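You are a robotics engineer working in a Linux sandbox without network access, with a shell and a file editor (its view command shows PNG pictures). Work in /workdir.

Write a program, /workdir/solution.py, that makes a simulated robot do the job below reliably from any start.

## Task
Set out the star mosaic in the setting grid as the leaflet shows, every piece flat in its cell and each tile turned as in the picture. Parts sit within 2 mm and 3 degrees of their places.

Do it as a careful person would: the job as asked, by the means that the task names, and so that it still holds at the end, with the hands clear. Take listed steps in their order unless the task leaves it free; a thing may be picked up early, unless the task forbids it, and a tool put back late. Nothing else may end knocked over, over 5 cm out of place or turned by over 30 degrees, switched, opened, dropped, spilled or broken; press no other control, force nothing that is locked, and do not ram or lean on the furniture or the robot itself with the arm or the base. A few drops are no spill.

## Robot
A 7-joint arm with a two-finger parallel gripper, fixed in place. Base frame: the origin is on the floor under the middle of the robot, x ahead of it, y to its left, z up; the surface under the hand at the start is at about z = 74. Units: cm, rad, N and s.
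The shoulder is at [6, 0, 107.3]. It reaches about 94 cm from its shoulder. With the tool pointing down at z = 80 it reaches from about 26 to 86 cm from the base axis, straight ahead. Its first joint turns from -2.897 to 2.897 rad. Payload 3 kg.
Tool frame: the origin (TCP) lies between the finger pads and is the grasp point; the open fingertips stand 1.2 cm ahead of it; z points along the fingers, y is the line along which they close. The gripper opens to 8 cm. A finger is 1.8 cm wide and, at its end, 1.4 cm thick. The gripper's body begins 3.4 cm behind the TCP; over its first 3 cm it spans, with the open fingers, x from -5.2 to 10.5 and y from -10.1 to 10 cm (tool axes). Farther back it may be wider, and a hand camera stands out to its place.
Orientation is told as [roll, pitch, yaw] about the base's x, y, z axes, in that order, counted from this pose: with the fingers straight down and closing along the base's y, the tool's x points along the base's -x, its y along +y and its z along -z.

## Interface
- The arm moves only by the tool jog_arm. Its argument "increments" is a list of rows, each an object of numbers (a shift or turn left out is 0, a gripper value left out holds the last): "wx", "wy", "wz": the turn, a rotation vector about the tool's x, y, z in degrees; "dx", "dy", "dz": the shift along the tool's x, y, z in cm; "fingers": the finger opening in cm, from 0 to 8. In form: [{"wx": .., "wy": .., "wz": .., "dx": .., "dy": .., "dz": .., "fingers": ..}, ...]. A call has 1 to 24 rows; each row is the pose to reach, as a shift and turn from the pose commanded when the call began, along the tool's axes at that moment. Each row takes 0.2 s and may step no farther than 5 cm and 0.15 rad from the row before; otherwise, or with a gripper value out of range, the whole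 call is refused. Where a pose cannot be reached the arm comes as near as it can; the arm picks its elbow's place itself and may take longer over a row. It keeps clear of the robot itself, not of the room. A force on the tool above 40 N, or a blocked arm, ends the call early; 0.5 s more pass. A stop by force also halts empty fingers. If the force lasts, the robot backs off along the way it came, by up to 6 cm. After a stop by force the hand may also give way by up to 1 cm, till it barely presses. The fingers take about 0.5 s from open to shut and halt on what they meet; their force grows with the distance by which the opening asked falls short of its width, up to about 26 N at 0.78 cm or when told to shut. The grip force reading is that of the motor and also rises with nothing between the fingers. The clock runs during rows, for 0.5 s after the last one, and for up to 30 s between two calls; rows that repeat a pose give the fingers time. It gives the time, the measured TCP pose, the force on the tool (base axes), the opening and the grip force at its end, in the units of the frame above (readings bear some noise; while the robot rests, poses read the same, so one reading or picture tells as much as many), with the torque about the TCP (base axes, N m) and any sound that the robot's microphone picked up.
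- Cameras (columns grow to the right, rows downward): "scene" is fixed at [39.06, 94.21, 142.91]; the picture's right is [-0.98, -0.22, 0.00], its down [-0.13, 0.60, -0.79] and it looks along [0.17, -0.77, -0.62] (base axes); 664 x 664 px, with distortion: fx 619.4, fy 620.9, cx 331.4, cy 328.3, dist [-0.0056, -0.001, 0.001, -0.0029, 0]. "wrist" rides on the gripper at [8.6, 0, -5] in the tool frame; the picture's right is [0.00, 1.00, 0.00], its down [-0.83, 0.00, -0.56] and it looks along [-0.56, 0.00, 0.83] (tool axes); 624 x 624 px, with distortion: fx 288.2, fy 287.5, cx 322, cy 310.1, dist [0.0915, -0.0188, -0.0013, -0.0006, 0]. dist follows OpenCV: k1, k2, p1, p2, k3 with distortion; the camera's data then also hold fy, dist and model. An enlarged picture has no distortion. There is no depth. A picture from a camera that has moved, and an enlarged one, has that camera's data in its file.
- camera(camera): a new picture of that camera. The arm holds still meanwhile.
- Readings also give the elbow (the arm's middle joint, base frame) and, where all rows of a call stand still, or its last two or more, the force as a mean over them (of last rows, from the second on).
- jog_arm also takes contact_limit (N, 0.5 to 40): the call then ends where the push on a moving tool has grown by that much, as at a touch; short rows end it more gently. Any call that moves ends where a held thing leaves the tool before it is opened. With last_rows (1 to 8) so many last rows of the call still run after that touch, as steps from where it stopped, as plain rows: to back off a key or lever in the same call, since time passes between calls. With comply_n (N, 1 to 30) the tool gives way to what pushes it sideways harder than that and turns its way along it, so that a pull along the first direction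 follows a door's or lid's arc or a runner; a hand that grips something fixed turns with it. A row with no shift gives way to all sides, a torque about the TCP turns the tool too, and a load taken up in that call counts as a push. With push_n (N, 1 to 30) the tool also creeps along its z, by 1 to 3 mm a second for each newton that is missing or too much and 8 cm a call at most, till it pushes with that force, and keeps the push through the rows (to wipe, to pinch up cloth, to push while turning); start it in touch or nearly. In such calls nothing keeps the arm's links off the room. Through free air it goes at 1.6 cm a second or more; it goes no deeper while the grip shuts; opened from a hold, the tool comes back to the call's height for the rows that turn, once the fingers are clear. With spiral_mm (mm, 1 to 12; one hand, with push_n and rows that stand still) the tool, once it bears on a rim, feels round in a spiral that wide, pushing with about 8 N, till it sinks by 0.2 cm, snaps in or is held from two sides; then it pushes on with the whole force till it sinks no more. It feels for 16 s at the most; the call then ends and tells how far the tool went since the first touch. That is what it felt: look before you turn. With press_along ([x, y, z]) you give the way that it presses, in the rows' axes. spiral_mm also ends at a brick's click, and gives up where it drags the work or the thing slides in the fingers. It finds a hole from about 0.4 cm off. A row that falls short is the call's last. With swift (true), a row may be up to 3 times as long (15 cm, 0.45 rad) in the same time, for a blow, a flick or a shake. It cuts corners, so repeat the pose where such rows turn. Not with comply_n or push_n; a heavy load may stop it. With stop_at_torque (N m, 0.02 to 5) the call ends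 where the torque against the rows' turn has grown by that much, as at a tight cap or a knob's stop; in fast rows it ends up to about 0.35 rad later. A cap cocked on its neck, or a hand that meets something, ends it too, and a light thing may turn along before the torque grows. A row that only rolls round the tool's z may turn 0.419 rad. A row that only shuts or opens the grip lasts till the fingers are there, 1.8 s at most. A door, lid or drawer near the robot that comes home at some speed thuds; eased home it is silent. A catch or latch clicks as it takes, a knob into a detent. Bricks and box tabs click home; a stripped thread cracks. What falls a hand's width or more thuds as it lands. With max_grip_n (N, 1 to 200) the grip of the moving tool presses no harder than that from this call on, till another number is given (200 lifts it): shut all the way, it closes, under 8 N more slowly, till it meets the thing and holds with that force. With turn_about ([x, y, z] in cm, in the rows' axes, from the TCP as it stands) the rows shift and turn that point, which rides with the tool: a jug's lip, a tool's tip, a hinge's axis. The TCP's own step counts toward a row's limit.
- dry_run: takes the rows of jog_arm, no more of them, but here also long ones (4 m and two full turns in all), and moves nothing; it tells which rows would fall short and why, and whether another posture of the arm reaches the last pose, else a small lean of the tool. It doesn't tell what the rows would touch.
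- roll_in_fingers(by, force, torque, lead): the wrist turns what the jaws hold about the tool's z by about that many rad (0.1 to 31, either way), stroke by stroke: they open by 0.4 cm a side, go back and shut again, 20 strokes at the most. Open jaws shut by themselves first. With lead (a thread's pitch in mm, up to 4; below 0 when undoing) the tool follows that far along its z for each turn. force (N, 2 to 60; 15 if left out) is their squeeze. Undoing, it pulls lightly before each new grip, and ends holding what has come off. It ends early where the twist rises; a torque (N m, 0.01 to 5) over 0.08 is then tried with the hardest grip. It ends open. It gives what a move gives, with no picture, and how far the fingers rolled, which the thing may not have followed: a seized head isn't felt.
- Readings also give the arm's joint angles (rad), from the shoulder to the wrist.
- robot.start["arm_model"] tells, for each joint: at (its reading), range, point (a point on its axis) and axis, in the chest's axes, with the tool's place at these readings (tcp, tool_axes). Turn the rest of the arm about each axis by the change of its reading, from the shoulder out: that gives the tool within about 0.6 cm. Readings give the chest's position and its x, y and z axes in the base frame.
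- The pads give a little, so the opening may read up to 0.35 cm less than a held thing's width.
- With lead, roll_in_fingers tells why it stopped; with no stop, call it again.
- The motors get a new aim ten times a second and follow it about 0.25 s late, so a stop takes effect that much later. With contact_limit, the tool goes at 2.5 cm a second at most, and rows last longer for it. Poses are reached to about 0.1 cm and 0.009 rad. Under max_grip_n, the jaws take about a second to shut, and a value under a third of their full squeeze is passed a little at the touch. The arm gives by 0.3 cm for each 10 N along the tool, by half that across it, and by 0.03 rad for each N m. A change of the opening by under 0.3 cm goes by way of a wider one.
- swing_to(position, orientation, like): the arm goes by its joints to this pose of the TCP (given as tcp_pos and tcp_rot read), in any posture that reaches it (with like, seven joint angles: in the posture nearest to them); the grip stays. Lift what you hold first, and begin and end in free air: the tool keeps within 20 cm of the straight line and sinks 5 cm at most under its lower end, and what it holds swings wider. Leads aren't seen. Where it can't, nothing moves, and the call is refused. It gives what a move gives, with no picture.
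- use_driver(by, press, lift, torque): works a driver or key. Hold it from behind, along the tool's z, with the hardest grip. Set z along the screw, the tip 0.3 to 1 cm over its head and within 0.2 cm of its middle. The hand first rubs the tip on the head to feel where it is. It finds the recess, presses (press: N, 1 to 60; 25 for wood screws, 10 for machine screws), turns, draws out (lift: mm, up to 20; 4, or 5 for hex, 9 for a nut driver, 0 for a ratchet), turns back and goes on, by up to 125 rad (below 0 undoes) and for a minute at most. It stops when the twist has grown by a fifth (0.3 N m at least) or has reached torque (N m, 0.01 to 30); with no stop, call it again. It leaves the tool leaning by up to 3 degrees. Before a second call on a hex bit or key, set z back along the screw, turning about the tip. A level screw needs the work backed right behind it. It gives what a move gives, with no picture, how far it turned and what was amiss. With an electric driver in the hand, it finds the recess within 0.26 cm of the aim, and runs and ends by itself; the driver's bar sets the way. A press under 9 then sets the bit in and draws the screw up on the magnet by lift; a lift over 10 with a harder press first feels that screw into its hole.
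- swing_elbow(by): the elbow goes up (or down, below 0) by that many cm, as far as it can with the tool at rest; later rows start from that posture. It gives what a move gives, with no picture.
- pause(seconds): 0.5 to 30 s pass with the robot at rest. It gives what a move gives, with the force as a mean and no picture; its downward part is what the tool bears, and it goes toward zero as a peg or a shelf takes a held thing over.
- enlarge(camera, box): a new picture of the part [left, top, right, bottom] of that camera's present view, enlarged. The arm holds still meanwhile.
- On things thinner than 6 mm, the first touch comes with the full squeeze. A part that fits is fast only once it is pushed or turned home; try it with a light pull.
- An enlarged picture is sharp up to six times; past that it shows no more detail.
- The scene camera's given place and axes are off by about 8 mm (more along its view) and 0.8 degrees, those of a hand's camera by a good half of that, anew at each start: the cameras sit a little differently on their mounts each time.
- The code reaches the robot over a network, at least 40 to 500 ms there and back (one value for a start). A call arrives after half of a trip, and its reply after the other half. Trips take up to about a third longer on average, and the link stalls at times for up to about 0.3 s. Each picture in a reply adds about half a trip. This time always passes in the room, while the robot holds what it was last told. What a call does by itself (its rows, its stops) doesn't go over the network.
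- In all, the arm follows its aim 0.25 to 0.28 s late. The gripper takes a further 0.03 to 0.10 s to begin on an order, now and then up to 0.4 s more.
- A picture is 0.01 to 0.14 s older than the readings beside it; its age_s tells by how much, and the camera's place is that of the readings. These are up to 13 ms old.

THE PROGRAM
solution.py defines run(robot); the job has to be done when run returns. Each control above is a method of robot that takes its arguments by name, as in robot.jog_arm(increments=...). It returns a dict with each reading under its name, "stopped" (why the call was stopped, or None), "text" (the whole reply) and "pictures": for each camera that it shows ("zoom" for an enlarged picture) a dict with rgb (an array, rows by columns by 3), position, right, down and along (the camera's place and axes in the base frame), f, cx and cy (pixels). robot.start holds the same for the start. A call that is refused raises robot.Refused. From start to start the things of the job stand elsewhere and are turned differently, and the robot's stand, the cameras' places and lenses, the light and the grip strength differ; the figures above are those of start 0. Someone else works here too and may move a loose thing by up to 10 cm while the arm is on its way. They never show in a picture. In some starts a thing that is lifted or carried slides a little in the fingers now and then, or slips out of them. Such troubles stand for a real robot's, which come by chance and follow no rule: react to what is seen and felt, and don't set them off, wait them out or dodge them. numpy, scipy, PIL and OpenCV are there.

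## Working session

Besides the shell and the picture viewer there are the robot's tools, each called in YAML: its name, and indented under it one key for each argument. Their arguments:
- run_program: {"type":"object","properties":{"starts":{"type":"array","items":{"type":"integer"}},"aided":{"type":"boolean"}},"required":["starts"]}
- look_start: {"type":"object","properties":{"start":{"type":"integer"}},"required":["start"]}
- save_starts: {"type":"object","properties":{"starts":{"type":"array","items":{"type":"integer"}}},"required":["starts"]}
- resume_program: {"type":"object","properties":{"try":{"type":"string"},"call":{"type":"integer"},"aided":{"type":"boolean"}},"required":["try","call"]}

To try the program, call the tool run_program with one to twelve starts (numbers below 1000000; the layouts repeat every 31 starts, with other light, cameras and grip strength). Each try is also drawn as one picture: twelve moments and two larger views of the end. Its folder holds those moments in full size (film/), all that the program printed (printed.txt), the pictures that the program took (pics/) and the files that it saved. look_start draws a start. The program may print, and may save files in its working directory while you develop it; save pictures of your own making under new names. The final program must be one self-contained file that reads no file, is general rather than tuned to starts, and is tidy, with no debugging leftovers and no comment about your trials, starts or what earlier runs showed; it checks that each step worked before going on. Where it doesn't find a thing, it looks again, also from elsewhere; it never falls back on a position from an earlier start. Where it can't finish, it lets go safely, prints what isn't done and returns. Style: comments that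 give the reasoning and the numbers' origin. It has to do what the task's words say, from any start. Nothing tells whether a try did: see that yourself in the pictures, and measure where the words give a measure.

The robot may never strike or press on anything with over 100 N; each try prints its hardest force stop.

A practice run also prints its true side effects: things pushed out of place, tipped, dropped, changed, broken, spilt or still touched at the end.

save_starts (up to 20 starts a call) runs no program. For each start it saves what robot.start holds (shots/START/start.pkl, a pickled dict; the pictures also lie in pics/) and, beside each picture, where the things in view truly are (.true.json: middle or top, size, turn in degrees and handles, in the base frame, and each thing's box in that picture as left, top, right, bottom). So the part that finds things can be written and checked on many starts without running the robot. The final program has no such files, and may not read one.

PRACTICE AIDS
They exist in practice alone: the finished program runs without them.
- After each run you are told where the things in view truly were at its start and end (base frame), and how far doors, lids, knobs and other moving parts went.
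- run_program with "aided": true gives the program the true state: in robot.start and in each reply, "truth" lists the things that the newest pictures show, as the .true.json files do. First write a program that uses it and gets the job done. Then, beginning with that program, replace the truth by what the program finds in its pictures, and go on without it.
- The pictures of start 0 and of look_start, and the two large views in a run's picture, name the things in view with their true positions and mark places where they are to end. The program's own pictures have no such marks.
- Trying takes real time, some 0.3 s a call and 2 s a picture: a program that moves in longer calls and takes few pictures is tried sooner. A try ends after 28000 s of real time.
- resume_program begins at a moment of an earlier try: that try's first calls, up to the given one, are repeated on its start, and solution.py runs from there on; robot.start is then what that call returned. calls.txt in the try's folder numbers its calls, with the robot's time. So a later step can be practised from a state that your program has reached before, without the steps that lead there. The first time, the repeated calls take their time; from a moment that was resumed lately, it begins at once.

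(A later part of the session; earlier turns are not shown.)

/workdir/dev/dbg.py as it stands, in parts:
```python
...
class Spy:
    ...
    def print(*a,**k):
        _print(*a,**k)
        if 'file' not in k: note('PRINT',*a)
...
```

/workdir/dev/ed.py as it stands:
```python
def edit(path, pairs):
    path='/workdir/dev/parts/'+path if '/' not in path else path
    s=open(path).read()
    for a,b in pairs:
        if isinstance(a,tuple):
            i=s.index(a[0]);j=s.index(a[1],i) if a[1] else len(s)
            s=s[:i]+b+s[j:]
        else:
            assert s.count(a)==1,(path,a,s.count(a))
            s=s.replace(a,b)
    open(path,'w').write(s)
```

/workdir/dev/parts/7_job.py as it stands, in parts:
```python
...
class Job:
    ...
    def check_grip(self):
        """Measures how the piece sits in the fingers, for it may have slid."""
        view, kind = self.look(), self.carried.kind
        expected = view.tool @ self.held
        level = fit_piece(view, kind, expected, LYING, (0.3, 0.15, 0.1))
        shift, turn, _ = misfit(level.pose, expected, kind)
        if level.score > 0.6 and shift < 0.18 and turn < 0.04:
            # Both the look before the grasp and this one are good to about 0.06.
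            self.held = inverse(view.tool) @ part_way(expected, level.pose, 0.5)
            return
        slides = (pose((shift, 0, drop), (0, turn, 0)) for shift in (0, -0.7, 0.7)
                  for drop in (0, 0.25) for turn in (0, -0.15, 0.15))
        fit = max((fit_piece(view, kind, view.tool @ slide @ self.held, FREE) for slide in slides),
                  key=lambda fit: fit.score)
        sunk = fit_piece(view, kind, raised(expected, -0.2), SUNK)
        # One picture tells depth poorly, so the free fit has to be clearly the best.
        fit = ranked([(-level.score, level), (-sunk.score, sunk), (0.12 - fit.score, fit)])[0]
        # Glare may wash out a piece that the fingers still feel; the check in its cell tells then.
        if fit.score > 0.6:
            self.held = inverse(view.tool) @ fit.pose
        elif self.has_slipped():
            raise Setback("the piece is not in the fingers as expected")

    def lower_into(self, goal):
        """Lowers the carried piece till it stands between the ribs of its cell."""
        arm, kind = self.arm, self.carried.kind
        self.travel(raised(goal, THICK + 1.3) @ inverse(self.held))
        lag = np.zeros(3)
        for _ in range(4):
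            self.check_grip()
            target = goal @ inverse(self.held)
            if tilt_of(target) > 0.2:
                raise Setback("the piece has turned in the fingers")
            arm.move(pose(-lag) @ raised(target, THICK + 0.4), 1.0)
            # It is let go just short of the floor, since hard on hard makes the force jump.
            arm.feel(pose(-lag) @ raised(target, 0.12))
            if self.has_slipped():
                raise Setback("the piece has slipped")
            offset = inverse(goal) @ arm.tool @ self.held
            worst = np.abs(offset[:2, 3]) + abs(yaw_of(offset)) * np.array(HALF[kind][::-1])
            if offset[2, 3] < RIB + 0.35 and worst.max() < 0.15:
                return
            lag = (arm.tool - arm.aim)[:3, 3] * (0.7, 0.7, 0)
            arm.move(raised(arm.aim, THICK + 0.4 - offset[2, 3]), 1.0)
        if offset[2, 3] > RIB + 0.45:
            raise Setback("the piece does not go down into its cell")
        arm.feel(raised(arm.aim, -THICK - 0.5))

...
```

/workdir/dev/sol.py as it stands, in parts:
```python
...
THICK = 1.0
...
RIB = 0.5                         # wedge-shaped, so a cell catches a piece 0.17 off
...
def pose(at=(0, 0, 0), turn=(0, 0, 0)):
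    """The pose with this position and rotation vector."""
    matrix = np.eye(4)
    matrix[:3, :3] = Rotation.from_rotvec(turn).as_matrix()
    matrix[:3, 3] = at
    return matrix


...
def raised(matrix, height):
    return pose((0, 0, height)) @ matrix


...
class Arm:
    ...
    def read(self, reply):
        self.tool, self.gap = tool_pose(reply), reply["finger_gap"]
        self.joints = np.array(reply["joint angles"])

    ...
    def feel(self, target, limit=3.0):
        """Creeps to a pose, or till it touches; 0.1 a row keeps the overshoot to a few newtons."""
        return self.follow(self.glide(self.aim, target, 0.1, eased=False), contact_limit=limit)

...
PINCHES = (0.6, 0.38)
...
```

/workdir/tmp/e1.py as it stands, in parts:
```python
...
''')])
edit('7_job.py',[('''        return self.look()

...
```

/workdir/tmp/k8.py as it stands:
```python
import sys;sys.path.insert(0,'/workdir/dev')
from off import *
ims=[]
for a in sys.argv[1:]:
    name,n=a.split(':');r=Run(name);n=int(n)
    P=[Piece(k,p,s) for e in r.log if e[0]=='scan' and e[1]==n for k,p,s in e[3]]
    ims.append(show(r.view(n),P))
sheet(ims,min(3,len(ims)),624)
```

View /workdir/tmp/a.png

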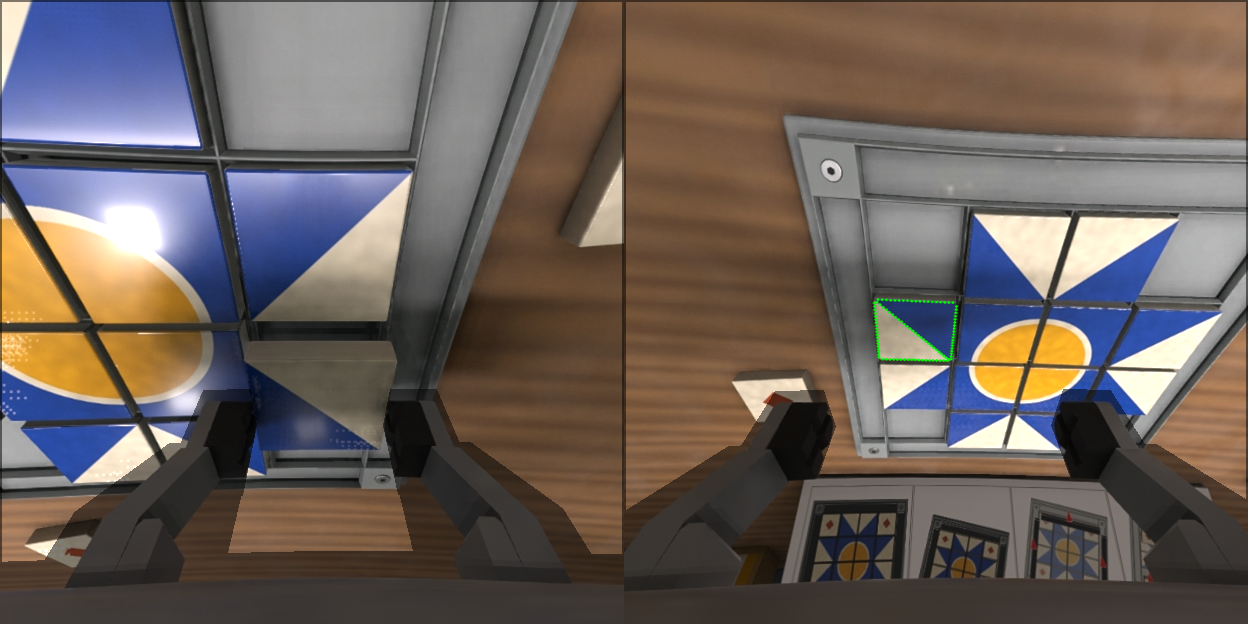

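```bash
cd /workdir; python - <<'E'
import sys;sys.path.insert(0,'/workdir/dev')
from ed import edit
edit('7_job.py',[
('''            # It is let go just short of the floor, since hard on hard makes the force jump.
            arm.feel(pose(-lag) @ raised(target, 0.12))
''','''            # The fingertips stay 0.2 above the ribs, on whose sharp tops the force jumps.
            arm.feel(pose(-lag) @ raised(target, PINCHES[0] + RIB - THICK + 0.2))
'''),
])
import glob,collections
c=collections.defaultdict(list)
for f in glob.glob('runs/0*/trace.txt'):
    t=open(f).read()
    if int(f[5:8])>=10: c[int(f.split('start')[1].split('/')[0])].append(t.count('left the tool')+t.count('has slipped')+t.count('not in the fingers'))
print(sorted([(k,v) for k,v in c.items() if sum(v)],key=lambda kv:-max(kv[1])))
print(sorted(k for k,v in c.items() if not sum(v)))
E
dev/build.sh dbg
```

```text
[(106, [6]), (48, [6, 1]), (49, [4, 1]), (70, [3, 2, 1]), (74, [2, 3, 1]), (78, [2]), (37, [2]), (97, [2]), (73, [2, 0]), (104, [2]), (41, [2]), (75, [2]), (95, [2]), (66, [1]), (79, [1]), (39, [1, 0]), (81, [1]), (101, [1])]
[1, 2, 3, 31, 32, 33, 34, 35, 36, 38, 40, 42, 43, 44, 45, 46, 47, 50, 62, 63, 64, 65, 67, 68, 69, 71, 72, 76, 77, 80, 93, 94, 96, 98, 99, 100, 102, 103, 105]
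```

run_program:
  starts: [106,48,49,70,74,78,37,107,108,109,110,111]
  aided: true

```text
start 106: the program ran to its end; ended at 1068 s after 499 calls; force stops 0; side effects: none; picture: runs/023_start106/film.png
truly, at the start (base frame, cm): sun mosaic tile middle [52.8, 38.6, 74.5], turned -30.0 degrees; point mosaic tile middle [47.7, -16.5, 74.5], turned 55.0 degrees; point mosaic tile middle [65.3, 29.0, 74.5], turned 90.0 degrees; diamond mosaic tile middle [81.0, 41.6, 74.5], turned -75.0 degrees; border strip middle [63.7, 55.5, 74.5], turned 7.0 degrees; sun mosaic tile middle [64.5, -9.8, 74.5], turned -7.0 degrees; point mosaic tile middle [63.8, 38.0, 74.5], turned 78.0 degrees; point mosaic tile middle [54.3, -7.4, 74.5], turned 170.0 degrees; diamond mosaic tile middle [58.5, 27.9, 74.5], turned -5.0 degrees; border strip middle [56.6, 48.1, 74.5], turned 7.0 degrees; sun mosaic tile middle [80.5, 29.2, 74.5], turned 103.0 degrees; point mosaic tile middle [79.9, -11.8, 74.5], turned -180.0 degrees; point mosaic tile middle [64.6, -17.7, 74.5], turned 122.0 degrees; diamond mosaic tile middle [72.6, -10.8, 74.5], turned -94.0 degrees; border strip middle [71.9, -25.8, 74.5], turned -3.0 degrees; sun mosaic tile middle [85.2, -20.2, 74.5], turned 98.0 degrees
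truly, at the end (base frame, cm): sun mosaic tile middle [65.6, 12.6, 75.3], turned 90.0 degrees; point mosaic tile middle [76.0, 7.4, 75.3], turned 0.0 degrees; point mosaic tile middle [65.6, 17.8, 75.3], turned 0.0 degrees; diamond mosaic tile middle [76.0, 2.2, 75.3], turned -90.0 degrees; border strip middle [56.7, 10.0, 75.3], turned -90.0 degrees; sun mosaic tile middle [70.8, 12.6, 75.3], turned 1.0 degrees; point mosaic tile middle [70.8, 17.8, 75.3], turned 90.0 degrees; point mosaic tile middle [60.4, 7.4, 75.3], turned 90.0 degrees; diamond mosaic tile middle [60.4, 2.2, 75.3], turned 0.0 degrees; border strip middle [68.2, 21.5, 75.3], turned 0.0 degrees; sun mosaic tile middle [65.6, 7.4, 75.3], turned -180.0 degrees; point mosaic tile middle [76.0, 12.6, 75.3], turned -90.0 degrees; point mosaic tile middle [70.8, 2.2, 75.3], turned 180.0 degrees; diamond mosaic tile middle [76.0, 17.8, 75.3], turned -90.0 degrees; border strip middle [68.2, -1.5, 75.3], turned 0.0 degrees; sun mosaic tile middle [70.8, 7.4, 75.3], turned -90.0 degrees
The mosaic is set out.
robot time 1067.9 cpu 118 pics 85

start 48: the program ran to its end; ended at 1033 s after 521 calls; force stops 0; side effects: none; picture: runs/023_start48/film.png
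truly, at the start (base frame, cm): sun mosaic tile middle [42.6, 33.4, 74.5], turned -1.0 degrees; point mosaic tile middle [46.9, -9.6, 74.5], turned 72.0 degrees; point mosaic tile middle [64.7, 29.2, 74.5], turned 73.0 degrees; diamond mosaic tile middle [83.3, 39.7, 74.5], turned -74.0 degrees; border strip middle [59.1, 51.0, 74.5], turned -6.0 degrees; sun mosaic tile middle [66.1, -9.9, 74.5], turned 10.0 degrees; point mosaic tile middle [64.0, 37.6, 74.5], turned 95.0 degrees; point mosaic tile middle [54.7, -12.8, 74.5], turned 178.0 degrees; diamond mosaic tile middle [50.1, 24.9, 74.5], turned -24.0 degrees; border strip middle [65.5, 44.7, 74.5], turned -6.0 degrees; sun mosaic tile middle [80.2, 32.1, 74.5], turned 96.0 degrees; point mosaic tile middle [80.1, -9.2, 74.5], turned -173.0 degrees; point mosaic tile middle [63.2, -19.4, 74.5], turned 78.0 degrees; diamond mosaic tile middle [73.1, -9.1, 74.5], turned -89.0 degrees; border strip middle [66.8, -25.9, 74.5], turned -3.0 degrees; sun mosaic tile middle [85.6, -20.0, 74.5], turned 75.0 degrees
truly, at the end (base frame, cm): sun mosaic tile middle [70.8, 12.6, 75.3], turned 0.0 degrees; point mosaic tile middle [70.8, 17.8, 75.3], turned 90.0 degrees; point mosaic tile middle [65.6, 17.8, 75.3], turned 0.0 degrees; diamond mosaic tile middle [76.0, 2.2, 75.3], turned -90.0 degrees; border strip middle [56.7, 10.0, 75.3], turned -90.0 degrees; sun mosaic tile middle [65.6, 12.6, 75.3], turned 89.0 degrees; point mosaic tile middle [60.4, 7.4, 75.3], turned 90.0 degrees; point mosaic tile middle [70.8, 2.2, 75.3], turned -180.0 degrees; diamond mosaic tile middle [60.4, 17.8, 75.3], turned 0.0 degrees; border strip middle [68.2, 21.5, 75.3], turned 0.0 degrees; sun mosaic tile middle [65.6, 7.4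, 75.3], turned -180.0 degrees; point mosaic tile middle [60.4, 12.6, 75.3], turned -179.0 degrees; point mosaic tile middle [76.0, 7.4, 75.3], turned 0.0 degrees; diamond mosaic tile middle [76.0, 17.8, 75.3], turned -90.0 degrees; border strip middle [79.7, 10.0, 75.3], turned 90.0 degrees; sun mosaic tile middle [70.8, 7.4, 75.3], turned -90.0 degrees
step 4, point 2: stopped in row 9: the held thing left the tool; the commanded pose is now the measured one
The mosaic is set out.
robot time 1032.5 cpu 136 pics 85

start 49: the program ran to its end; ended at 316 s after 133 calls; force stops 0; side effects: none; picture: runs/023_start49/film.png
truly, at the start (base frame, cm): sun mosaic tile middle [44.5, 27.0, 74.5], turned -8.0 degrees; point mosaic tile middle [47.5, -6.2, 74.5], turned 90.0 degrees; point mosaic tile middle [63.9, 31.9, 74.5], turned 87.0 degrees; diamond mosaic tile middle [81.3, 38.1, 74.5], turned -77.0 degrees; border strip middle [58.2, 50.6, 74.5], turned -4.0 degrees; sun mosaic tile middle [64.3, -11.3, 74.5], turned 1.0 degrees; point mosaic tile middle [64.7, 38.4, 74.5], turned 89.0 degrees; point mosaic tile middle [44.1, 1.7, 74.5], turned 167.0 degrees; diamond mosaic tile middle [51.8, 31.0, 74.5], turned 18.0 degrees; border strip middle [76.5, 44.7, 74.5], turned 8.0 degrees; sun mosaic tile middle [80.3, 29.9, 74.5], turned 85.0 degrees; point mosaic tile middle [80.9, -11.1, 74.5], turned -180.0 degrees; point mosaic tile middle [53.6, -16.6, 74.5], turned 58.0 degrees; diamond mosaic tile middle [72.7, -10.7, 74.5], turned -78.0 degrees; border strip middle [65.8, -25.8, 74.5], turned -11.0 degrees; sun mosaic tile middle [85.6, -20.2, 74.5], turned 117.0 degrees
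truly, at the end (base frame, cm): sun mosaic tile middle [70.8, 12.6, 75.3], turned 0.0 degrees; point mosaic tile middle [47.5, -6.2, 74.5], turned 90.0 degrees; point mosaic tile middle [63.9, 31.9, 74.5], turned 87.0 degrees; diamond mosaic tile middle [81.3, 38.1, 74.5], turned -77.0 degrees; border strip middle [58.2, 50.6, 74.5], turned -4.0 degrees; sun mosaic tile middle [65.6, 12.6, 75.3], turned 90.0 degrees; point mosaic tile middle [64.7, 38.4, 74.5], turned 89.0 degrees; point mosaic tile middle [44.1, 1.7, 74.5], turned 167.0 degrees; diamond mosaic tile middle [51.8, 31.0, 74.5], turned 18.0 degrees; border strip middle [76.5, 44.7, 74.5], turned 8.0 degrees; sun mosaic tile middle [65.6, 7.4, 75.3], turned 180.0 degrees; point mosaic tile middle [80.9, -11.1, 74.5], turned -180.0 degrees; point mosaic tile middle [53.6, -16.6, 74.5], turned 58.0 degrees; diamond mosaic tile middle [72.7, -10.7, 74.5], turned -78.0 degrees; border strip middle [65.8, -25.8, 74.5], turned -11.0 degrees; sun mosaic tile middle [90.9, -24.5, 74.5], turned 116.0 degrees
step 2, sun 1: stopped in row 5: the held thing left the tool; the commanded pose is now the measured one
step 2, sun 4: the piece is not felt where it was seen
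Not done (Trouble('no sun can be gripped')): step 2, sun 4; step 3, point 1; step 3, point 2; step 3, point 3; step 3, point 4; step 4, point 1; step 4, point 2; step 4, point 3; step 4, point 4; step 5, diamond 1; step 5, diamond 2; step 5, diamond 3; step 5, diamond 4; step 6, strip 1; step 6, strip 2; step 6, strip 3; step 6, strip 4
robot time 315.6 cpu 83 pics 29

start 70: the program ran to its end; ended at 1441 s after 653 calls; force stops 0; side effects: none; picture: runs/023_start70/film.png
truly, at the start (base frame, cm): sun mosaic tile middle [49.4, 29.4, 74.5], turned 6.0 degrees; point mosaic tile middle [53.6, -17.7, 74.5], turned 76.0 degrees; point mosaic tile middle [66.0, 29.7, 74.5], turned 90.0 degrees; diamond mosaic tile middle [83.8, 39.9, 74.5], turned -103.0 degrees; border strip middle [75.3, 53.3, 74.5], turned 6.0 degrees; sun mosaic tile middle [65.1, -10.8, 74.5], turned 37.0 degrees; point mosaic tile middle [66.0, 37.9, 74.5], turned 109.0 degrees; point mosaic tile middle [55.0, -8.8, 74.5], turned 180.0 degrees; diamond mosaic tile middle [46.6, 19.9, 74.5], turned 14.0 degrees; border strip middle [71.4, 47.7, 74.5], turned 5.0 degrees; sun mosaic tile middle [81.6, 28.7, 74.5], turned 85.0 degrees; point mosaic tile middle [80.5, -11.8, 74.5], turned -177.0 degrees; point mosaic tile middle [61.6, -21.3, 74.5], turned 94.0 degrees; diamond mosaic tile middle [73.3, -8.2, 74.5], turned -86.0 degrees; border strip middle [76.4, -26.0, 74.5], turned -9.0 degrees; sun mosaic tile middle [91.9, -14.9, 74.5], turned 127.0 degrees
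truly, at the end (base frame, cm): sun mosaic tile middle [70.8, 12.7, 75.3], turned 0.0 degrees; point mosaic tile middle [70.8, 17.8, 75.3], turned 90.0 degrees; point mosaic tile middle [65.5, 17.8, 75.3], turned 0.0 degrees; diamond mosaic tile middle [76.0, 2.3, 75.3], turned -90.0 degrees; border strip middle [68.2, -1.5, 75.3], turned 0.0 degrees; sun mosaic tile middle [65.6, 12.7, 75.3], turned 90.0 degrees; point mosaic tile middle [60.4, 7.4, 75.3], turned 90.0 degrees; point mosaic tile middle [70.8, 2.2, 75.3], turned 180.0 degrees; diamond mosaic tile middle [60.4, 17.8, 75.3], turned 0.0 degrees; border strip middle [56.7, 10.0, 75.3], turned -90.0 degrees; sun mosaic tile middle [70.8, 7.5, 75.3], turned -90.0 degrees; point mosaic tile middle [75.9, 7.5, 75.3], turned 0.0 degrees; point mosaic tile middle [60.4, 12.7, 75.3], turned 180.0 degrees; diamond mosaic tile middle [75.9, 17.8, 75.3], turned -90.0 degrees; border strip middle [79.7, 10.1, 75.3], turned 90.0 degrees; sun mosaic tile middle [65.6, 7.5, 75.3], turned -180.0 degrees
step 2, sun 1: stopped in row 19: the held thing left the tool; the commanded pose is now the measured one
step 2, sun 3: stopped in row 9: the held thing left the tool; the commanded pose is now the measured one
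step 2, sun 4: a finger met something beside the piece
step 3, point 1: stopped in row 2: the held thing left the tool; the commanded pose is now the measured one
step 4, point 1: stopped in row 14: the held thing left the tool; the commanded pose is now the measured one
step 5, diamond 3: stopped in row 9: the held thing left the tool; the commanded pose is now the measured one
The mosaic is set out.
robot time 1441.1 cpu 212 pics 105

start 74: the program ran to its end; ended at 1135 s after 527 calls; force stops 0; side effects: none; picture: runs/023_start74/film.png
truly, at the start (base frame, cm): sun mosaic tile middle [46.9, 28.6, 74.5], turned 3.0 degrees; point mosaic tile middle [47.3, -18.8, 74.5], turned 95.0 degrees; point mosaic tile middle [65.7, 30.8, 74.5], turned 89.0 degrees; diamond mosaic tile middle [82.9, 39.1, 74.5], turned -83.0 degrees; border strip middle [60.4, 52.4, 74.5], turned 6.0 degrees; sun mosaic tile middle [65.7, -7.9, 74.5], turned 7.0 degrees; point mosaic tile middle [57.1, 41.6, 74.5], turned 103.0 degrees; point mosaic tile middle [56.6, -9.1, 74.5], turned 157.0 degrees; diamond mosaic tile middle [46.6, 19.3, 74.5], turned 29.0 degrees; border strip middle [75.1, 46.5, 74.5], turned 1.0 degrees; sun mosaic tile middle [79.8, 32.0, 74.5], turned 93.0 degrees; point mosaic tile middle [80.8, -8.3, 74.5], turned -149.0 degrees; point mosaic tile middle [57.1, -19.4, 74.5], turned 104.0 degrees; diamond mosaic tile middle [73.1, -10.4, 74.5], turned -87.0 degrees; border strip middle [66.2, -26.7, 74.5], turned -7.0 degrees; sun mosaic tile middle [83.2, -20.7, 74.5], turned 104.0 degrees
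truly, at the end (base frame, cm): sun mosaic tile middle [70.8, 12.6, 75.3], turned 0.0 degrees; point mosaic tile middle [60.4, 12.6, 75.3], turned -180.0 degrees; point mosaic tile middle [70.8, 17.9, 75.3], turned 90.0 degrees; diamond mosaic tile middle [76.0, 2.2, 75.3], turned -90.0 degrees; border strip middle [68.2, 21.5, 75.3], turned 0.0 degrees; sun mosaic tile middle [65.6, 12.6, 75.3], turned 90.0 degrees; point mosaic tile middle [65.6, 2.2, 75.3], turned -90.0 degrees; point mosaic tile middle [60.4, 7.5, 75.3], turned 90.0 degrees; diamond mosaic tile middle [60.4, 17.9, 75.3], turned 0.0 degrees; border strip middle [68.2, -1.5, 75.3], turned 0.0 degrees; sun mosaic tile middle [70.8, 7.4, 75.3], turned -90.0 degrees; point mosaic tile middle [76.0, 7.5, 75.3], turned 0.0 degrees; point mosaic tile middle [70.8, 2.2, 75.3], turned -180.0 degrees; diamond mosaic tile middle [60.4, 2.2, 75.3], turned -90.0 degrees; border strip middle [56.7, 10.0, 75.3], turned 90.0 degrees; sun mosaic tile middle [65.6, 7.4, 75.3], turned -180.0 degrees
step 2, sun 4: stopped in row 24: the held thing left the tool; the commanded pose is now the measured one
step 2, sun 4: the piece is not seen at its cell
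step 3, point 2: stopped in row 11: the held thing left the tool; the commanded pose is now the measured one
The mosaic is set out.
robot time 1135.0 cpu 107 pics 90

start 78: the program ran to its end; ended at 1190 s after 495 calls; force stops 0; side effects: none; picture: runs/023_start78/film.png
truly, at the start (base frame, cm): sun mosaic tile middle [48.8, 34.9, 74.5], turned 32.0 degrees; point mosaic tile middle [48.1, -5.4, 74.5], turned 86.0 degrees; point mosaic tile middle [65.2, 31.5, 74.5], turned 81.0 degrees; diamond mosaic tile middle [82.0, 37.6, 74.5], turned -80.0 degrees; border strip middle [66.4, 51.3, 74.5], turned -10.0 degrees; sun mosaic tile middle [64.0, -8.9, 74.5], turned -7.0 degrees; point mosaic tile middle [65.6, 39.1, 74.5], turned 96.0 degrees; point mosaic tile middle [55.4, -8.5, 74.5], turned 178.0 degrees; diamond mosaic tile middle [46.8, 25.6, 74.5], turned -10.0 degrees; border strip middle [68.2, 45.2, 74.5], turned 0.0 degrees; sun mosaic tile middle [83.1, 28.6, 74.5], turned 84.0 degrees; point mosaic tile middle [83.5, -11.8, 74.5], turned 179.0 degrees; point mosaic tile middle [62.8, -18.6, 74.5], turned 103.0 degrees; diamond mosaic tile middle [76.1, -9.1, 74.5], turned -99.0 degrees; border strip middle [65.3, -25.2, 74.5], turned -7.0 degrees; sun mosaic tile middle [91.1, -17.7, 74.5], turned 113.0 degrees
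truly, at the end (base frame, cm): sun mosaic tile middle [70.8, 12.6, 75.3], turned 0.0 degrees; point mosaic tile middle [70.8, 2.2, 75.3], turned 180.0 degrees; point mosaic tile middle [65.6, 17.8, 75.3], turned 0.0 degrees; diamond mosaic tile middle [76.0, 2.2, 75.3], turned -89.0 degrees; border strip middle [68.2, -1.5, 75.3], turned 0.0 degrees; sun mosaic tile middle [65.6, 12.6, 75.3], turned 90.0 degrees; point mosaic tile middle [70.8, 17.8, 75.3], turned 90.0 degrees; point mosaic tile middle [60.4, 7.4, 75.3], turned 90.0 degrees; diamond mosaic tile middle [60.4, 17.9, 75.3], turned 0.0 degrees; border strip middle [68.2, 21.5, 75.3], turned 0.0 degrees; sun mosaic tile middle [70.8, 7.4, 75.3], turned -91.0 degrees; point mosaic tile middle [65.6, 2.2, 75.3], turned -90.0 degrees; point mosaic tile middle [75.9, 7.4, 75.3], turned 0.0 degrees; diamond mosaic tile middle [76.0, 17.8, 75.3], turned -90.0 degrees; border strip middle [56.7, 10.0, 75.3], turned 90.0 degrees; sun mosaic tile middle [65.6, 7.4, 75.3], turned -180.0 degrees
step 4, point 4: stopped in row 12: the held thing left the tool; the commanded pose is now the measured one
The mosaic is set out.
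robot time 1189.5 cpu 103 pics 83

start 37: the program ran to its end; ended at 998 s after 495 calls; force stops 0; side effects: none; picture: runs/023_start37/film.png
truly, at the start (base frame, cm): sun mosaic tile middle [47.5, 39.0, 74.5], turned -5.0 degrees; point mosaic tile middle [46.8, -11.8, 74.5], turned 112.0 degrees; point mosaic tile middle [65.0, 31.9, 74.5], turned 95.0 degrees; diamond mosaic tile middle [84.5, 39.7, 74.5], turned -62.0 degrees; border strip middle [68.1, 51.8, 74.5], turned -8.0 degrees; sun mosaic tile middle [64.8, -10.5, 74.5], turned -11.0 degrees; point mosaic tile middle [66.5, 38.8, 74.5], turned 98.0 degrees; point mosaic tile middle [47.7, -4.0, 74.5], turned -172.0 degrees; diamond mosaic tile middle [52.2, 30.0, 74.5], turned -30.0 degrees; border strip middle [68.0, 45.9, 74.5], turned 5.0 degrees; sun mosaic tile middle [80.0, 30.8, 74.5], turned 94.0 degrees; point mosaic tile middle [81.2, -8.7, 74.5], turned -172.0 degrees; point mosaic tile middle [58.6, -18.0, 74.5], turned 68.0 degrees; diamond mosaic tile middle [73.7, -11.5, 74.5], turned -102.0 degrees; border strip middle [69.9, -24.6, 74.5], turned 1.0 degrees; sun mosaic tile middle [87.7, -15.6, 74.5], turned 94.0 degrees
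truly, at the end (base frame, cm): sun mosaic tile middle [65.6, 12.6, 75.3], turned 90.0 degrees; point mosaic tile middle [70.7, 2.2, 75.3], turned -180.0 degrees; point mosaic tile middle [60.4, 7.4, 75.3], turned 91.0 degrees; diamond mosaic tile middle [76.0, 2.3, 75.3], turned -90.0 degrees; border strip middle [68.2, -1.5, 75.3], turned 0.0 degrees; sun mosaic tile middle [70.8, 12.7, 75.3], turned 0.0 degrees; point mosaic tile middle [70.8, 17.8, 75.3], turned 89.0 degrees; point mosaic tile middle [76.0, 12.6, 75.3], turned -90.0 degrees; diamond mosaic tile middle [60.4, 2.2, 75.3], turned -90.0 degrees; border strip middle [68.2, 21.5, 75.3], turned 0.0 degrees; sun mosaic tile middle [70.8, 7.4, 75.3], turned -90.0 degrees; point mosaic tile middle [60.4, 12.6, 75.3], turned -180.0 degrees; point mosaic tile middle [76.0, 7.4, 75.3], turned 0.0 degrees; diamond mosaic tile middle [76.0, 17.8, 75.3], turned -90.0 degrees; border strip middle [79.7, 10.0, 75.3], turned 90.0 degrees; sun mosaic tile middle [65.6, 7.4, 75.3], turned -180.0 degrees
step 3, point 2: the fingers did not close on the piece's width
The mosaic is set out.
robot time 998.4 cpu 93 pics 81

start 107: the program ran to its end; ended at 1066 s after 511 calls; force stops 0; side effects: none; picture: runs/023_start107/film.png
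truly, at the start (base frame, cm): sun mosaic tile middle [45.3, 29.4, 74.5], turned -36.0 degrees; point mosaic tile middle [48.1, -5.1, 74.5], turned 93.0 degrees; point mosaic tile middle [65.9, 31.0, 74.5], turned 58.0 degrees; diamond mosaic tile middle [82.9, 39.7, 74.5], turned -119.0 degrees; border strip middle [58.0, 52.9, 74.5], turned 1.0 degrees; sun mosaic tile middle [64.5, -9.4, 74.5], turned 9.0 degrees; point mosaic tile middle [62.2, 38.3, 74.5], turned 88.0 degrees; point mosaic tile middle [56.7, -14.8, 74.5], turned -172.0 degrees; diamond mosaic tile middle [53.9, 34.0, 74.5], turned 0.0 degrees; border strip middle [70.4, 46.1, 74.5], turned 3.0 degrees; sun mosaic tile middle [81.0, 30.3, 74.5], turned 115.0 degrees; point mosaic tile middle [80.8, -11.7, 74.5], turned 179.0 degrees; point mosaic tile middle [64.8, -19.1, 74.5], turned 79.0 degrees; diamond mosaic tile middle [73.3, -9.6, 74.5], turned -87.0 degrees; border strip middle [68.9, -27.0, 74.5], turned -5.0 degrees; sun mosaic tile middle [92.4, -14.0, 74.5], turned 64.0 degrees
truly, at the end (base frame, cm): sun mosaic tile middle [70.8, 12.6, 75.3], turned 0.0 degrees; point mosaic tile middle [60.4, 7.4, 75.3], turned 90.0 degrees; point mosaic tile middle [65.6, 17.8, 75.3], turned 0.0 degrees; diamond mosaic tile middle [76.0, 2.2, 75.3], turned 179.0 degrees; border strip middle [68.2, 21.6, 75.3], turned 0.0 degrees; sun mosaic tile middle [65.6, 12.6, 75.3], turned 90.0 degrees; point mosaic tile middle [70.8, 17.8, 75.3], turned 90.0 degrees; point mosaic tile middle [76.0, 7.5, 75.3], turned 0.0 degrees; diamond mosaic tile middle [60.4, 17.8, 75.3], turned 0.0 degrees; border strip middle [56.7, 10.1, 75.3], turned 90.0 degrees; sun mosaic tile middle [65.6, 7.4, 75.3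], turned -180.0 degrees; point mosaic tile middle [65.6, 2.2, 75.3], turned -90.0 degrees; point mosaic tile middle [70.8, 2.2, 75.3], turned 180.0 degrees; diamond mosaic tile middle [76.0, 17.8, 75.3], turned -90.0 degrees; border strip middle [79.7, 10.0, 75.3], turned 90.0 degrees; sun mosaic tile middle [70.8, 7.4, 75.3], turned -90.0 degrees
The mosaic is set out.
robot time 1066.3 cpu 121 pics 83

start 108: the program ran to its end; ended at 1170 s after 500 calls; force stops 0; side effects: none; picture: runs/023_start108/film.png
truly, at the start (base frame, cm): sun mosaic tile middle [50.6, 39.2, 74.5], turned -29.0 degrees; point mosaic tile middle [53.2, -21.4, 74.5], turned 106.0 degrees; point mosaic tile middle [63.7, 30.3, 74.5], turned 93.0 degrees; diamond mosaic tile middle [81.2, 38.2, 74.5], turned -72.0 degrees; border strip middle [66.4, 52.3, 74.5], turned -12.0 degrees; sun mosaic tile middle [64.0, -10.9, 74.5], turned -15.0 degrees; point mosaic tile middle [64.7, 38.7, 74.5], turned 91.0 degrees; point mosaic tile middle [46.8, -2.8, 74.5], turned -159.0 degrees; diamond mosaic tile middle [55.4, 30.9, 74.5], turned -19.0 degrees; border strip middle [69.5, 44.2, 74.5], turned -1.0 degrees; sun mosaic tile middle [80.3, 28.0, 74.5], turned 88.0 degrees; point mosaic tile middle [83.3, -8.2, 74.5], turned 154.0 degrees; point mosaic tile middle [64.1, -18.4, 74.5], turned 96.0 degrees; diamond mosaic tile middle [75.2, -8.1, 74.5], turned -102.0 degrees; border strip middle [71.5, -26.1, 74.5], turned -10.0 degrees; sun mosaic tile middle [83.5, -16.0, 74.5], turned 84.0 degrees
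truly, at the end (base frame, cm): sun mosaic tile middle [65.6, 12.6, 75.3], turned 90.0 degrees; point mosaic tile middle [70.8, 17.8, 75.3], turned 90.0 degrees; point mosaic tile middle [65.6, 17.8, 75.3], turned 0.0 degrees; diamond mosaic tile middle [76.0, 2.2, 75.3], turned -90.0 degrees; border strip middle [68.2, -1.4, 75.3], turned 0.0 degrees; sun mosaic tile middle [70.8, 12.6, 75.3], turned 0.0 degrees; point mosaic tile middle [76.0, 7.4, 75.3], turned 0.0 degrees; point mosaic tile middle [60.4, 7.5, 75.3], turned 90.0 degrees; diamond mosaic tile middle [60.4, 2.3, 75.3], turned -90.0 degrees; border strip middle [68.2, 21.5, 75.3], turned 0.0 degrees; sun mosaic tile middle [65.6, 7.4, 75.3], turned -180.0 degrees; point mosaic tile middle [60.4, 12.6, 75.3], turned -180.0 degrees; point mosaic tile middle [70.8, 2.2, 75.3], turned -180.0 degrees; diamond mosaic tile middle [76.0, 17.8, 75.3], turned -90.0 degrees; border strip middle [79.7, 10.1, 75.3], turned 90.0 degrees; sun mosaic tile middle [70.8, 7.4, 75.3], turned -90.0 degrees
step 2, sun 2: the fingers did not close on the piece's width
step 6, strip 1: stopped in row 13: the held thing left the tool; the commanded pose is now the measured one
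The mosaic is set out.
robot time 1169.7 cpu 114 pics 83

start 109: the program ran to its end; ended at 968 s after 487 calls; force stops 0; side effects: none; picture: runs/023_start109/film.png
truly, at the start (base frame, cm): sun mosaic tile middle [48.8, 34.9, 74.5], turned 32.0 degrees; point mosaic tile middle [48.1, -5.4, 74.5], turned 86.0 degrees; point mosaic tile middle [65.2, 31.5, 74.5], turned 81.0 degrees; diamond mosaic tile middle [82.0, 37.6, 74.5], turned -80.0 degrees; border strip middle [66.4, 51.3, 74.5], turned -10.0 degrees; sun mosaic tile middle [64.0, -8.9, 74.5], turned -7.0 degrees; point mosaic tile middle [65.6, 39.1, 74.5], turned 96.0 degrees; point mosaic tile middle [55.4, -8.5, 74.5], turned 178.0 degrees; diamond mosaic tile middle [46.8, 25.6, 74.5], turned -10.0 degrees; border strip middle [68.2, 45.2, 74.5], turned 0.0 degrees; sun mosaic tile middle [83.1, 28.6, 74.5], turned 84.0 degrees; point mosaic tile middle [83.5, -11.8, 74.5], turned 179.0 degrees; point mosaic tile middle [62.8, -18.6, 74.5], turned 103.0 degrees; diamond mosaic tile middle [76.1, -9.1, 74.5], turned -99.0 degrees; border strip middle [65.3, -25.2, 74.5], turned -7.0 degrees; sun mosaic tile middle [91.1, -17.7, 74.5], turned 113.0 degrees
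truly, at the end (base frame, cm): sun mosaic tile middle [70.7, 12.7, 75.3], turned 0.0 degrees; point mosaic tile middle [70.8, 2.3, 75.3], turned -180.0 degrees; point mosaic tile middle [65.6, 17.8, 75.3], turned 0.0 degrees; diamond mosaic tile middle [76.0, 2.2, 75.3], turned -90.0 degrees; border strip middle [68.2, -1.5, 75.3], turned 0.0 degrees; sun mosaic tile middle [65.6, 12.6, 75.3], turned 90.0 degrees; point mosaic tile middle [70.8, 17.8, 75.3], turned 90.0 degrees; point mosaic tile middle [60.4, 7.4, 75.3], turned 90.0 degrees; diamond mosaic tile middle [60.4, 17.8, 75.3], turned 0.0 degrees; border strip middle [68.2, 21.5, 75.3], turned 0.0 degrees; sun mosaic tile middle [70.8, 7.4, 75.3], turned -90.0 degrees; point mosaic tile middle [65.6, 2.2, 75.3], turned -90.0 degrees; point mosaic tile middle [76.0, 7.4, 75.3], turned 0.0 degrees; diamond mosaic tile middle [76.0, 17.9, 75.3], turned -90.0 degrees; border strip middle [56.7, 10.0, 75.3], turned 90.0 degrees; sun mosaic tile middle [65.6, 7.4, 75.3], turned -180.0 degrees
The mosaic is set out.
robot time 968.1 cpu 91 pics 81

start 110: the program ran to its end; ended at 1027 s after 498 calls; force stops 0; side effects: none; picture: runs/023_start110/film.png
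truly, at the start (base frame, cm): sun mosaic tile middle [42.6, 33.4, 74.5], turned -1.0 degrees; point mosaic tile middle [46.9, -9.5, 74.5], turned 72.0 degrees; point mosaic tile middle [64.7, 29.3, 74.5], turned 73.0 degrees; diamond mosaic tile middle [83.3, 39.7, 74.5], turned -74.0 degrees; border strip middle [59.1, 51.1, 74.5], turned -6.0 degrees; sun mosaic tile middle [66.1, -9.9, 74.5], turned 10.0 degrees; point mosaic tile middle [64.0, 37.7, 74.5], turned 95.0 degrees; point mosaic tile middle [54.8, -12.8, 74.5], turned 178.0 degrees; diamond mosaic tile middle [50.1, 25.0, 74.5], turned -24.0 degrees; border strip middle [65.5, 44.7, 74.5], turned -6.0 degrees; sun mosaic tile middle [80.2, 32.1, 74.5], turned 96.0 degrees; point mosaic tile middle [80.1, -9.2, 74.5], turned -173.0 degrees; point mosaic tile middle [63.2, -19.4, 74.5], turned 78.0 degrees; diamond mosaic tile middle [73.1, -9.1, 74.5], turned -89.0 degrees; border strip middle [66.9, -25.8, 74.5], turned -3.0 degrees; sun mosaic tile middle [85.6, -20.0, 74.5], turned 75.0 degrees
truly, at the end (base frame, cm): sun mosaic tile middle [70.8, 12.7, 75.3], turned 0.0 degrees; point mosaic tile middle [70.8, 17.8, 75.3], turned 90.0 degrees; point mosaic tile middle [65.6, 17.9, 75.3], turned 0.0 degrees; diamond mosaic tile middle [76.0, 2.2, 75.3], turned -90.0 degrees; border strip middle [56.7, 10.0, 75.3], turned -90.0 degrees; sun mosaic tile middle [65.6, 12.6, 75.3], turned 90.0 degrees; point mosaic tile middle [60.4, 7.4, 75.3], turned 90.0 degrees; point mosaic tile middle [70.8, 2.2, 75.3], turned -180.0 degrees; diamond mosaic tile middle [60.4, 17.8, 75.3], turned 0.0 degrees; border strip middle [68.2, 21.5, 75.3], turned 0.0 degrees; sun mosaic tile middle [65.6, 7.4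, 75.3], turned -180.0 degrees; point mosaic tile middle [60.4, 12.6, 75.3], turned -180.0 degrees; point mosaic tile middle [76.0, 7.4, 75.3], turned 0.0 degrees; diamond mosaic tile middle [76.0, 17.8, 75.3], turned -90.0 degrees; border strip middle [79.7, 10.0, 75.3], turned 90.0 degrees; sun mosaic tile middle [70.8, 7.4, 75.3], turned -90.0 degrees
The mosaic is set out.
robot time 1026.9 cpu 136 pics 83

start 111: the program ran to its end; ended at 1070 s after 514 calls; force stops 0; side effects: none; picture: runs/023_start111/film.png
truly, at the start (base frame, cm): sun mosaic tile middle [44.5, 27.0, 74.5], turned -8.0 degrees; point mosaic tile middle [47.5, -6.2, 74.5], turned 90.0 degrees; point mosaic tile middle [63.9, 31.9, 74.5], turned 87.0 degrees; diamond mosaic tile middle [81.3, 38.1, 74.5], turned -77.0 degrees; border strip middle [58.2, 50.6, 74.5], turned -4.0 degrees; sun mosaic tile middle [64.3, -11.3, 74.5], turned 1.0 degrees; point mosaic tile middle [64.7, 38.4, 74.5], turned 89.0 degrees; point mosaic tile middle [44.1, 1.7, 74.5], turned 167.0 degrees; diamond mosaic tile middle [51.8, 31.0, 74.5], turned 18.0 degrees; border strip middle [76.5, 44.7, 74.5], turned 8.0 degrees; sun mosaic tile middle [80.3, 29.9, 74.5], turned 85.0 degrees; point mosaic tile middle [80.9, -11.1, 74.5], turned -180.0 degrees; point mosaic tile middle [53.6, -16.6, 74.5], turned 58.0 degrees; diamond mosaic tile middle [72.7, -10.7, 74.5], turned -78.0 degrees; border strip middle [65.8, -25.8, 74.5], turned -11.0 degrees; sun mosaic tile middle [85.6, -20.2, 74.5], turned 117.0 degrees
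truly, at the end (base frame, cm): sun mosaic tile middle [70.8, 12.6, 75.3], turned 0.0 degrees; point mosaic tile middle [70.8, 2.2, 75.3], turned 180.0 degrees; point mosaic tile middle [60.4, 12.6, 75.3], turned 180.0 degrees; diamond mosaic tile middle [76.0, 2.2, 75.3], turned -90.0 degrees; border strip middle [68.2, 21.5, 75.3], turned 0.0 degrees; sun mosaic tile middle [65.6, 12.6, 75.3], turned 90.0 degrees; point mosaic tile middle [65.6, 2.2, 75.3], turned -90.0 degrees; point mosaic tile middle [60.4, 7.4, 75.3], turned 89.0 degrees; diamond mosaic tile middle [60.4, 17.8, 75.3], turned 0.0 degrees; border strip middle [68.2, -1.5, 75.3], turned 0.0 degrees; sun mosaic tile middle [65.6, 7.4, 75.3], turned -180.0 degrees; point mosaic tile middle [70.8, 17.8, 75.3], turned 90.0 degrees; point mosaic tile middle [65.6, 17.8, 75.3], turned 0.0 degrees; diamond mosaic tile middle [60.4, 2.2, 75.3], turned -90.0 degrees; border strip middle [79.7, 10.0, 75.3], turned 90.0 degrees; sun mosaic tile middle [70.8, 7.4, 75.3], turned -90.0 degrees
step 3, point 1: stopped in row 12: the held thing left the tool; the commanded pose is now the measured one
step 5, diamond 4: stopped in row 14: the held thing left the tool; the commanded pose is now the measured one
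step 6, strip 1: stopped in row 12: the held thing left the tool; the commanded pose is now the measured one
The mosaic is set out.
robot time 1069.6 cpu 138 pics 86
```

```bash
cd /workdir; sed -n '/sun 4/,$p' runs/023_start49/trace.txt | cut -c1-220; python tmp/k8.py 023_start49:24 023_start49:25 023_start49:26 023_start49:27 023_start49:28 023_start49:29
```

```text
 272.3 p026 ===== step 2, sun 4
 281.1 p027 scan 17 di1.00@73,-11,75.0 po0.99@81,-11,75.0 su0.94@86,-20,75.0
 288.9 p027 plan slide sun 0.94 [85.55 -20.23 75.03] yaw -63.1 tilt -0.0,0.0 | grasp [85.50 -20.74 76.71] yaw 31.6 tilt 11.8,-12.1 gap 0.5 | goal [79.85 -18.37 75.03] yaw -63.1 tilt -0.0,0.0
 288.9 p027        TRUE err [-0.05 -0.03  0.03] yaw 117.0 tilt 0
 293.8 p027 PRINT step 2, sun 4: the piece is not felt where it was seen
 293.8 p027 RECOVER
 299.9 p028 scan 18 di1.00@73,-11,75.0 su1.00@91,-24,75.0 po0.99@81,-11,75.0 po0.98@69,-19,75.0
 310.0 p029 scan 17 di1.00@73,-11,75.0 su0.99@91,-24,75.0 po0.99@81,-11,75.0
 310.0 p029 PRINT Not done (Trouble('no sun can be gripped')): step 2, sun 4; step 3, point 1; step 3, point 2; step 3, point 3; step 3, point 4; step 4, point 1; step 4, point 2; step 4, point 3; step 4, point 4; step 5
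```

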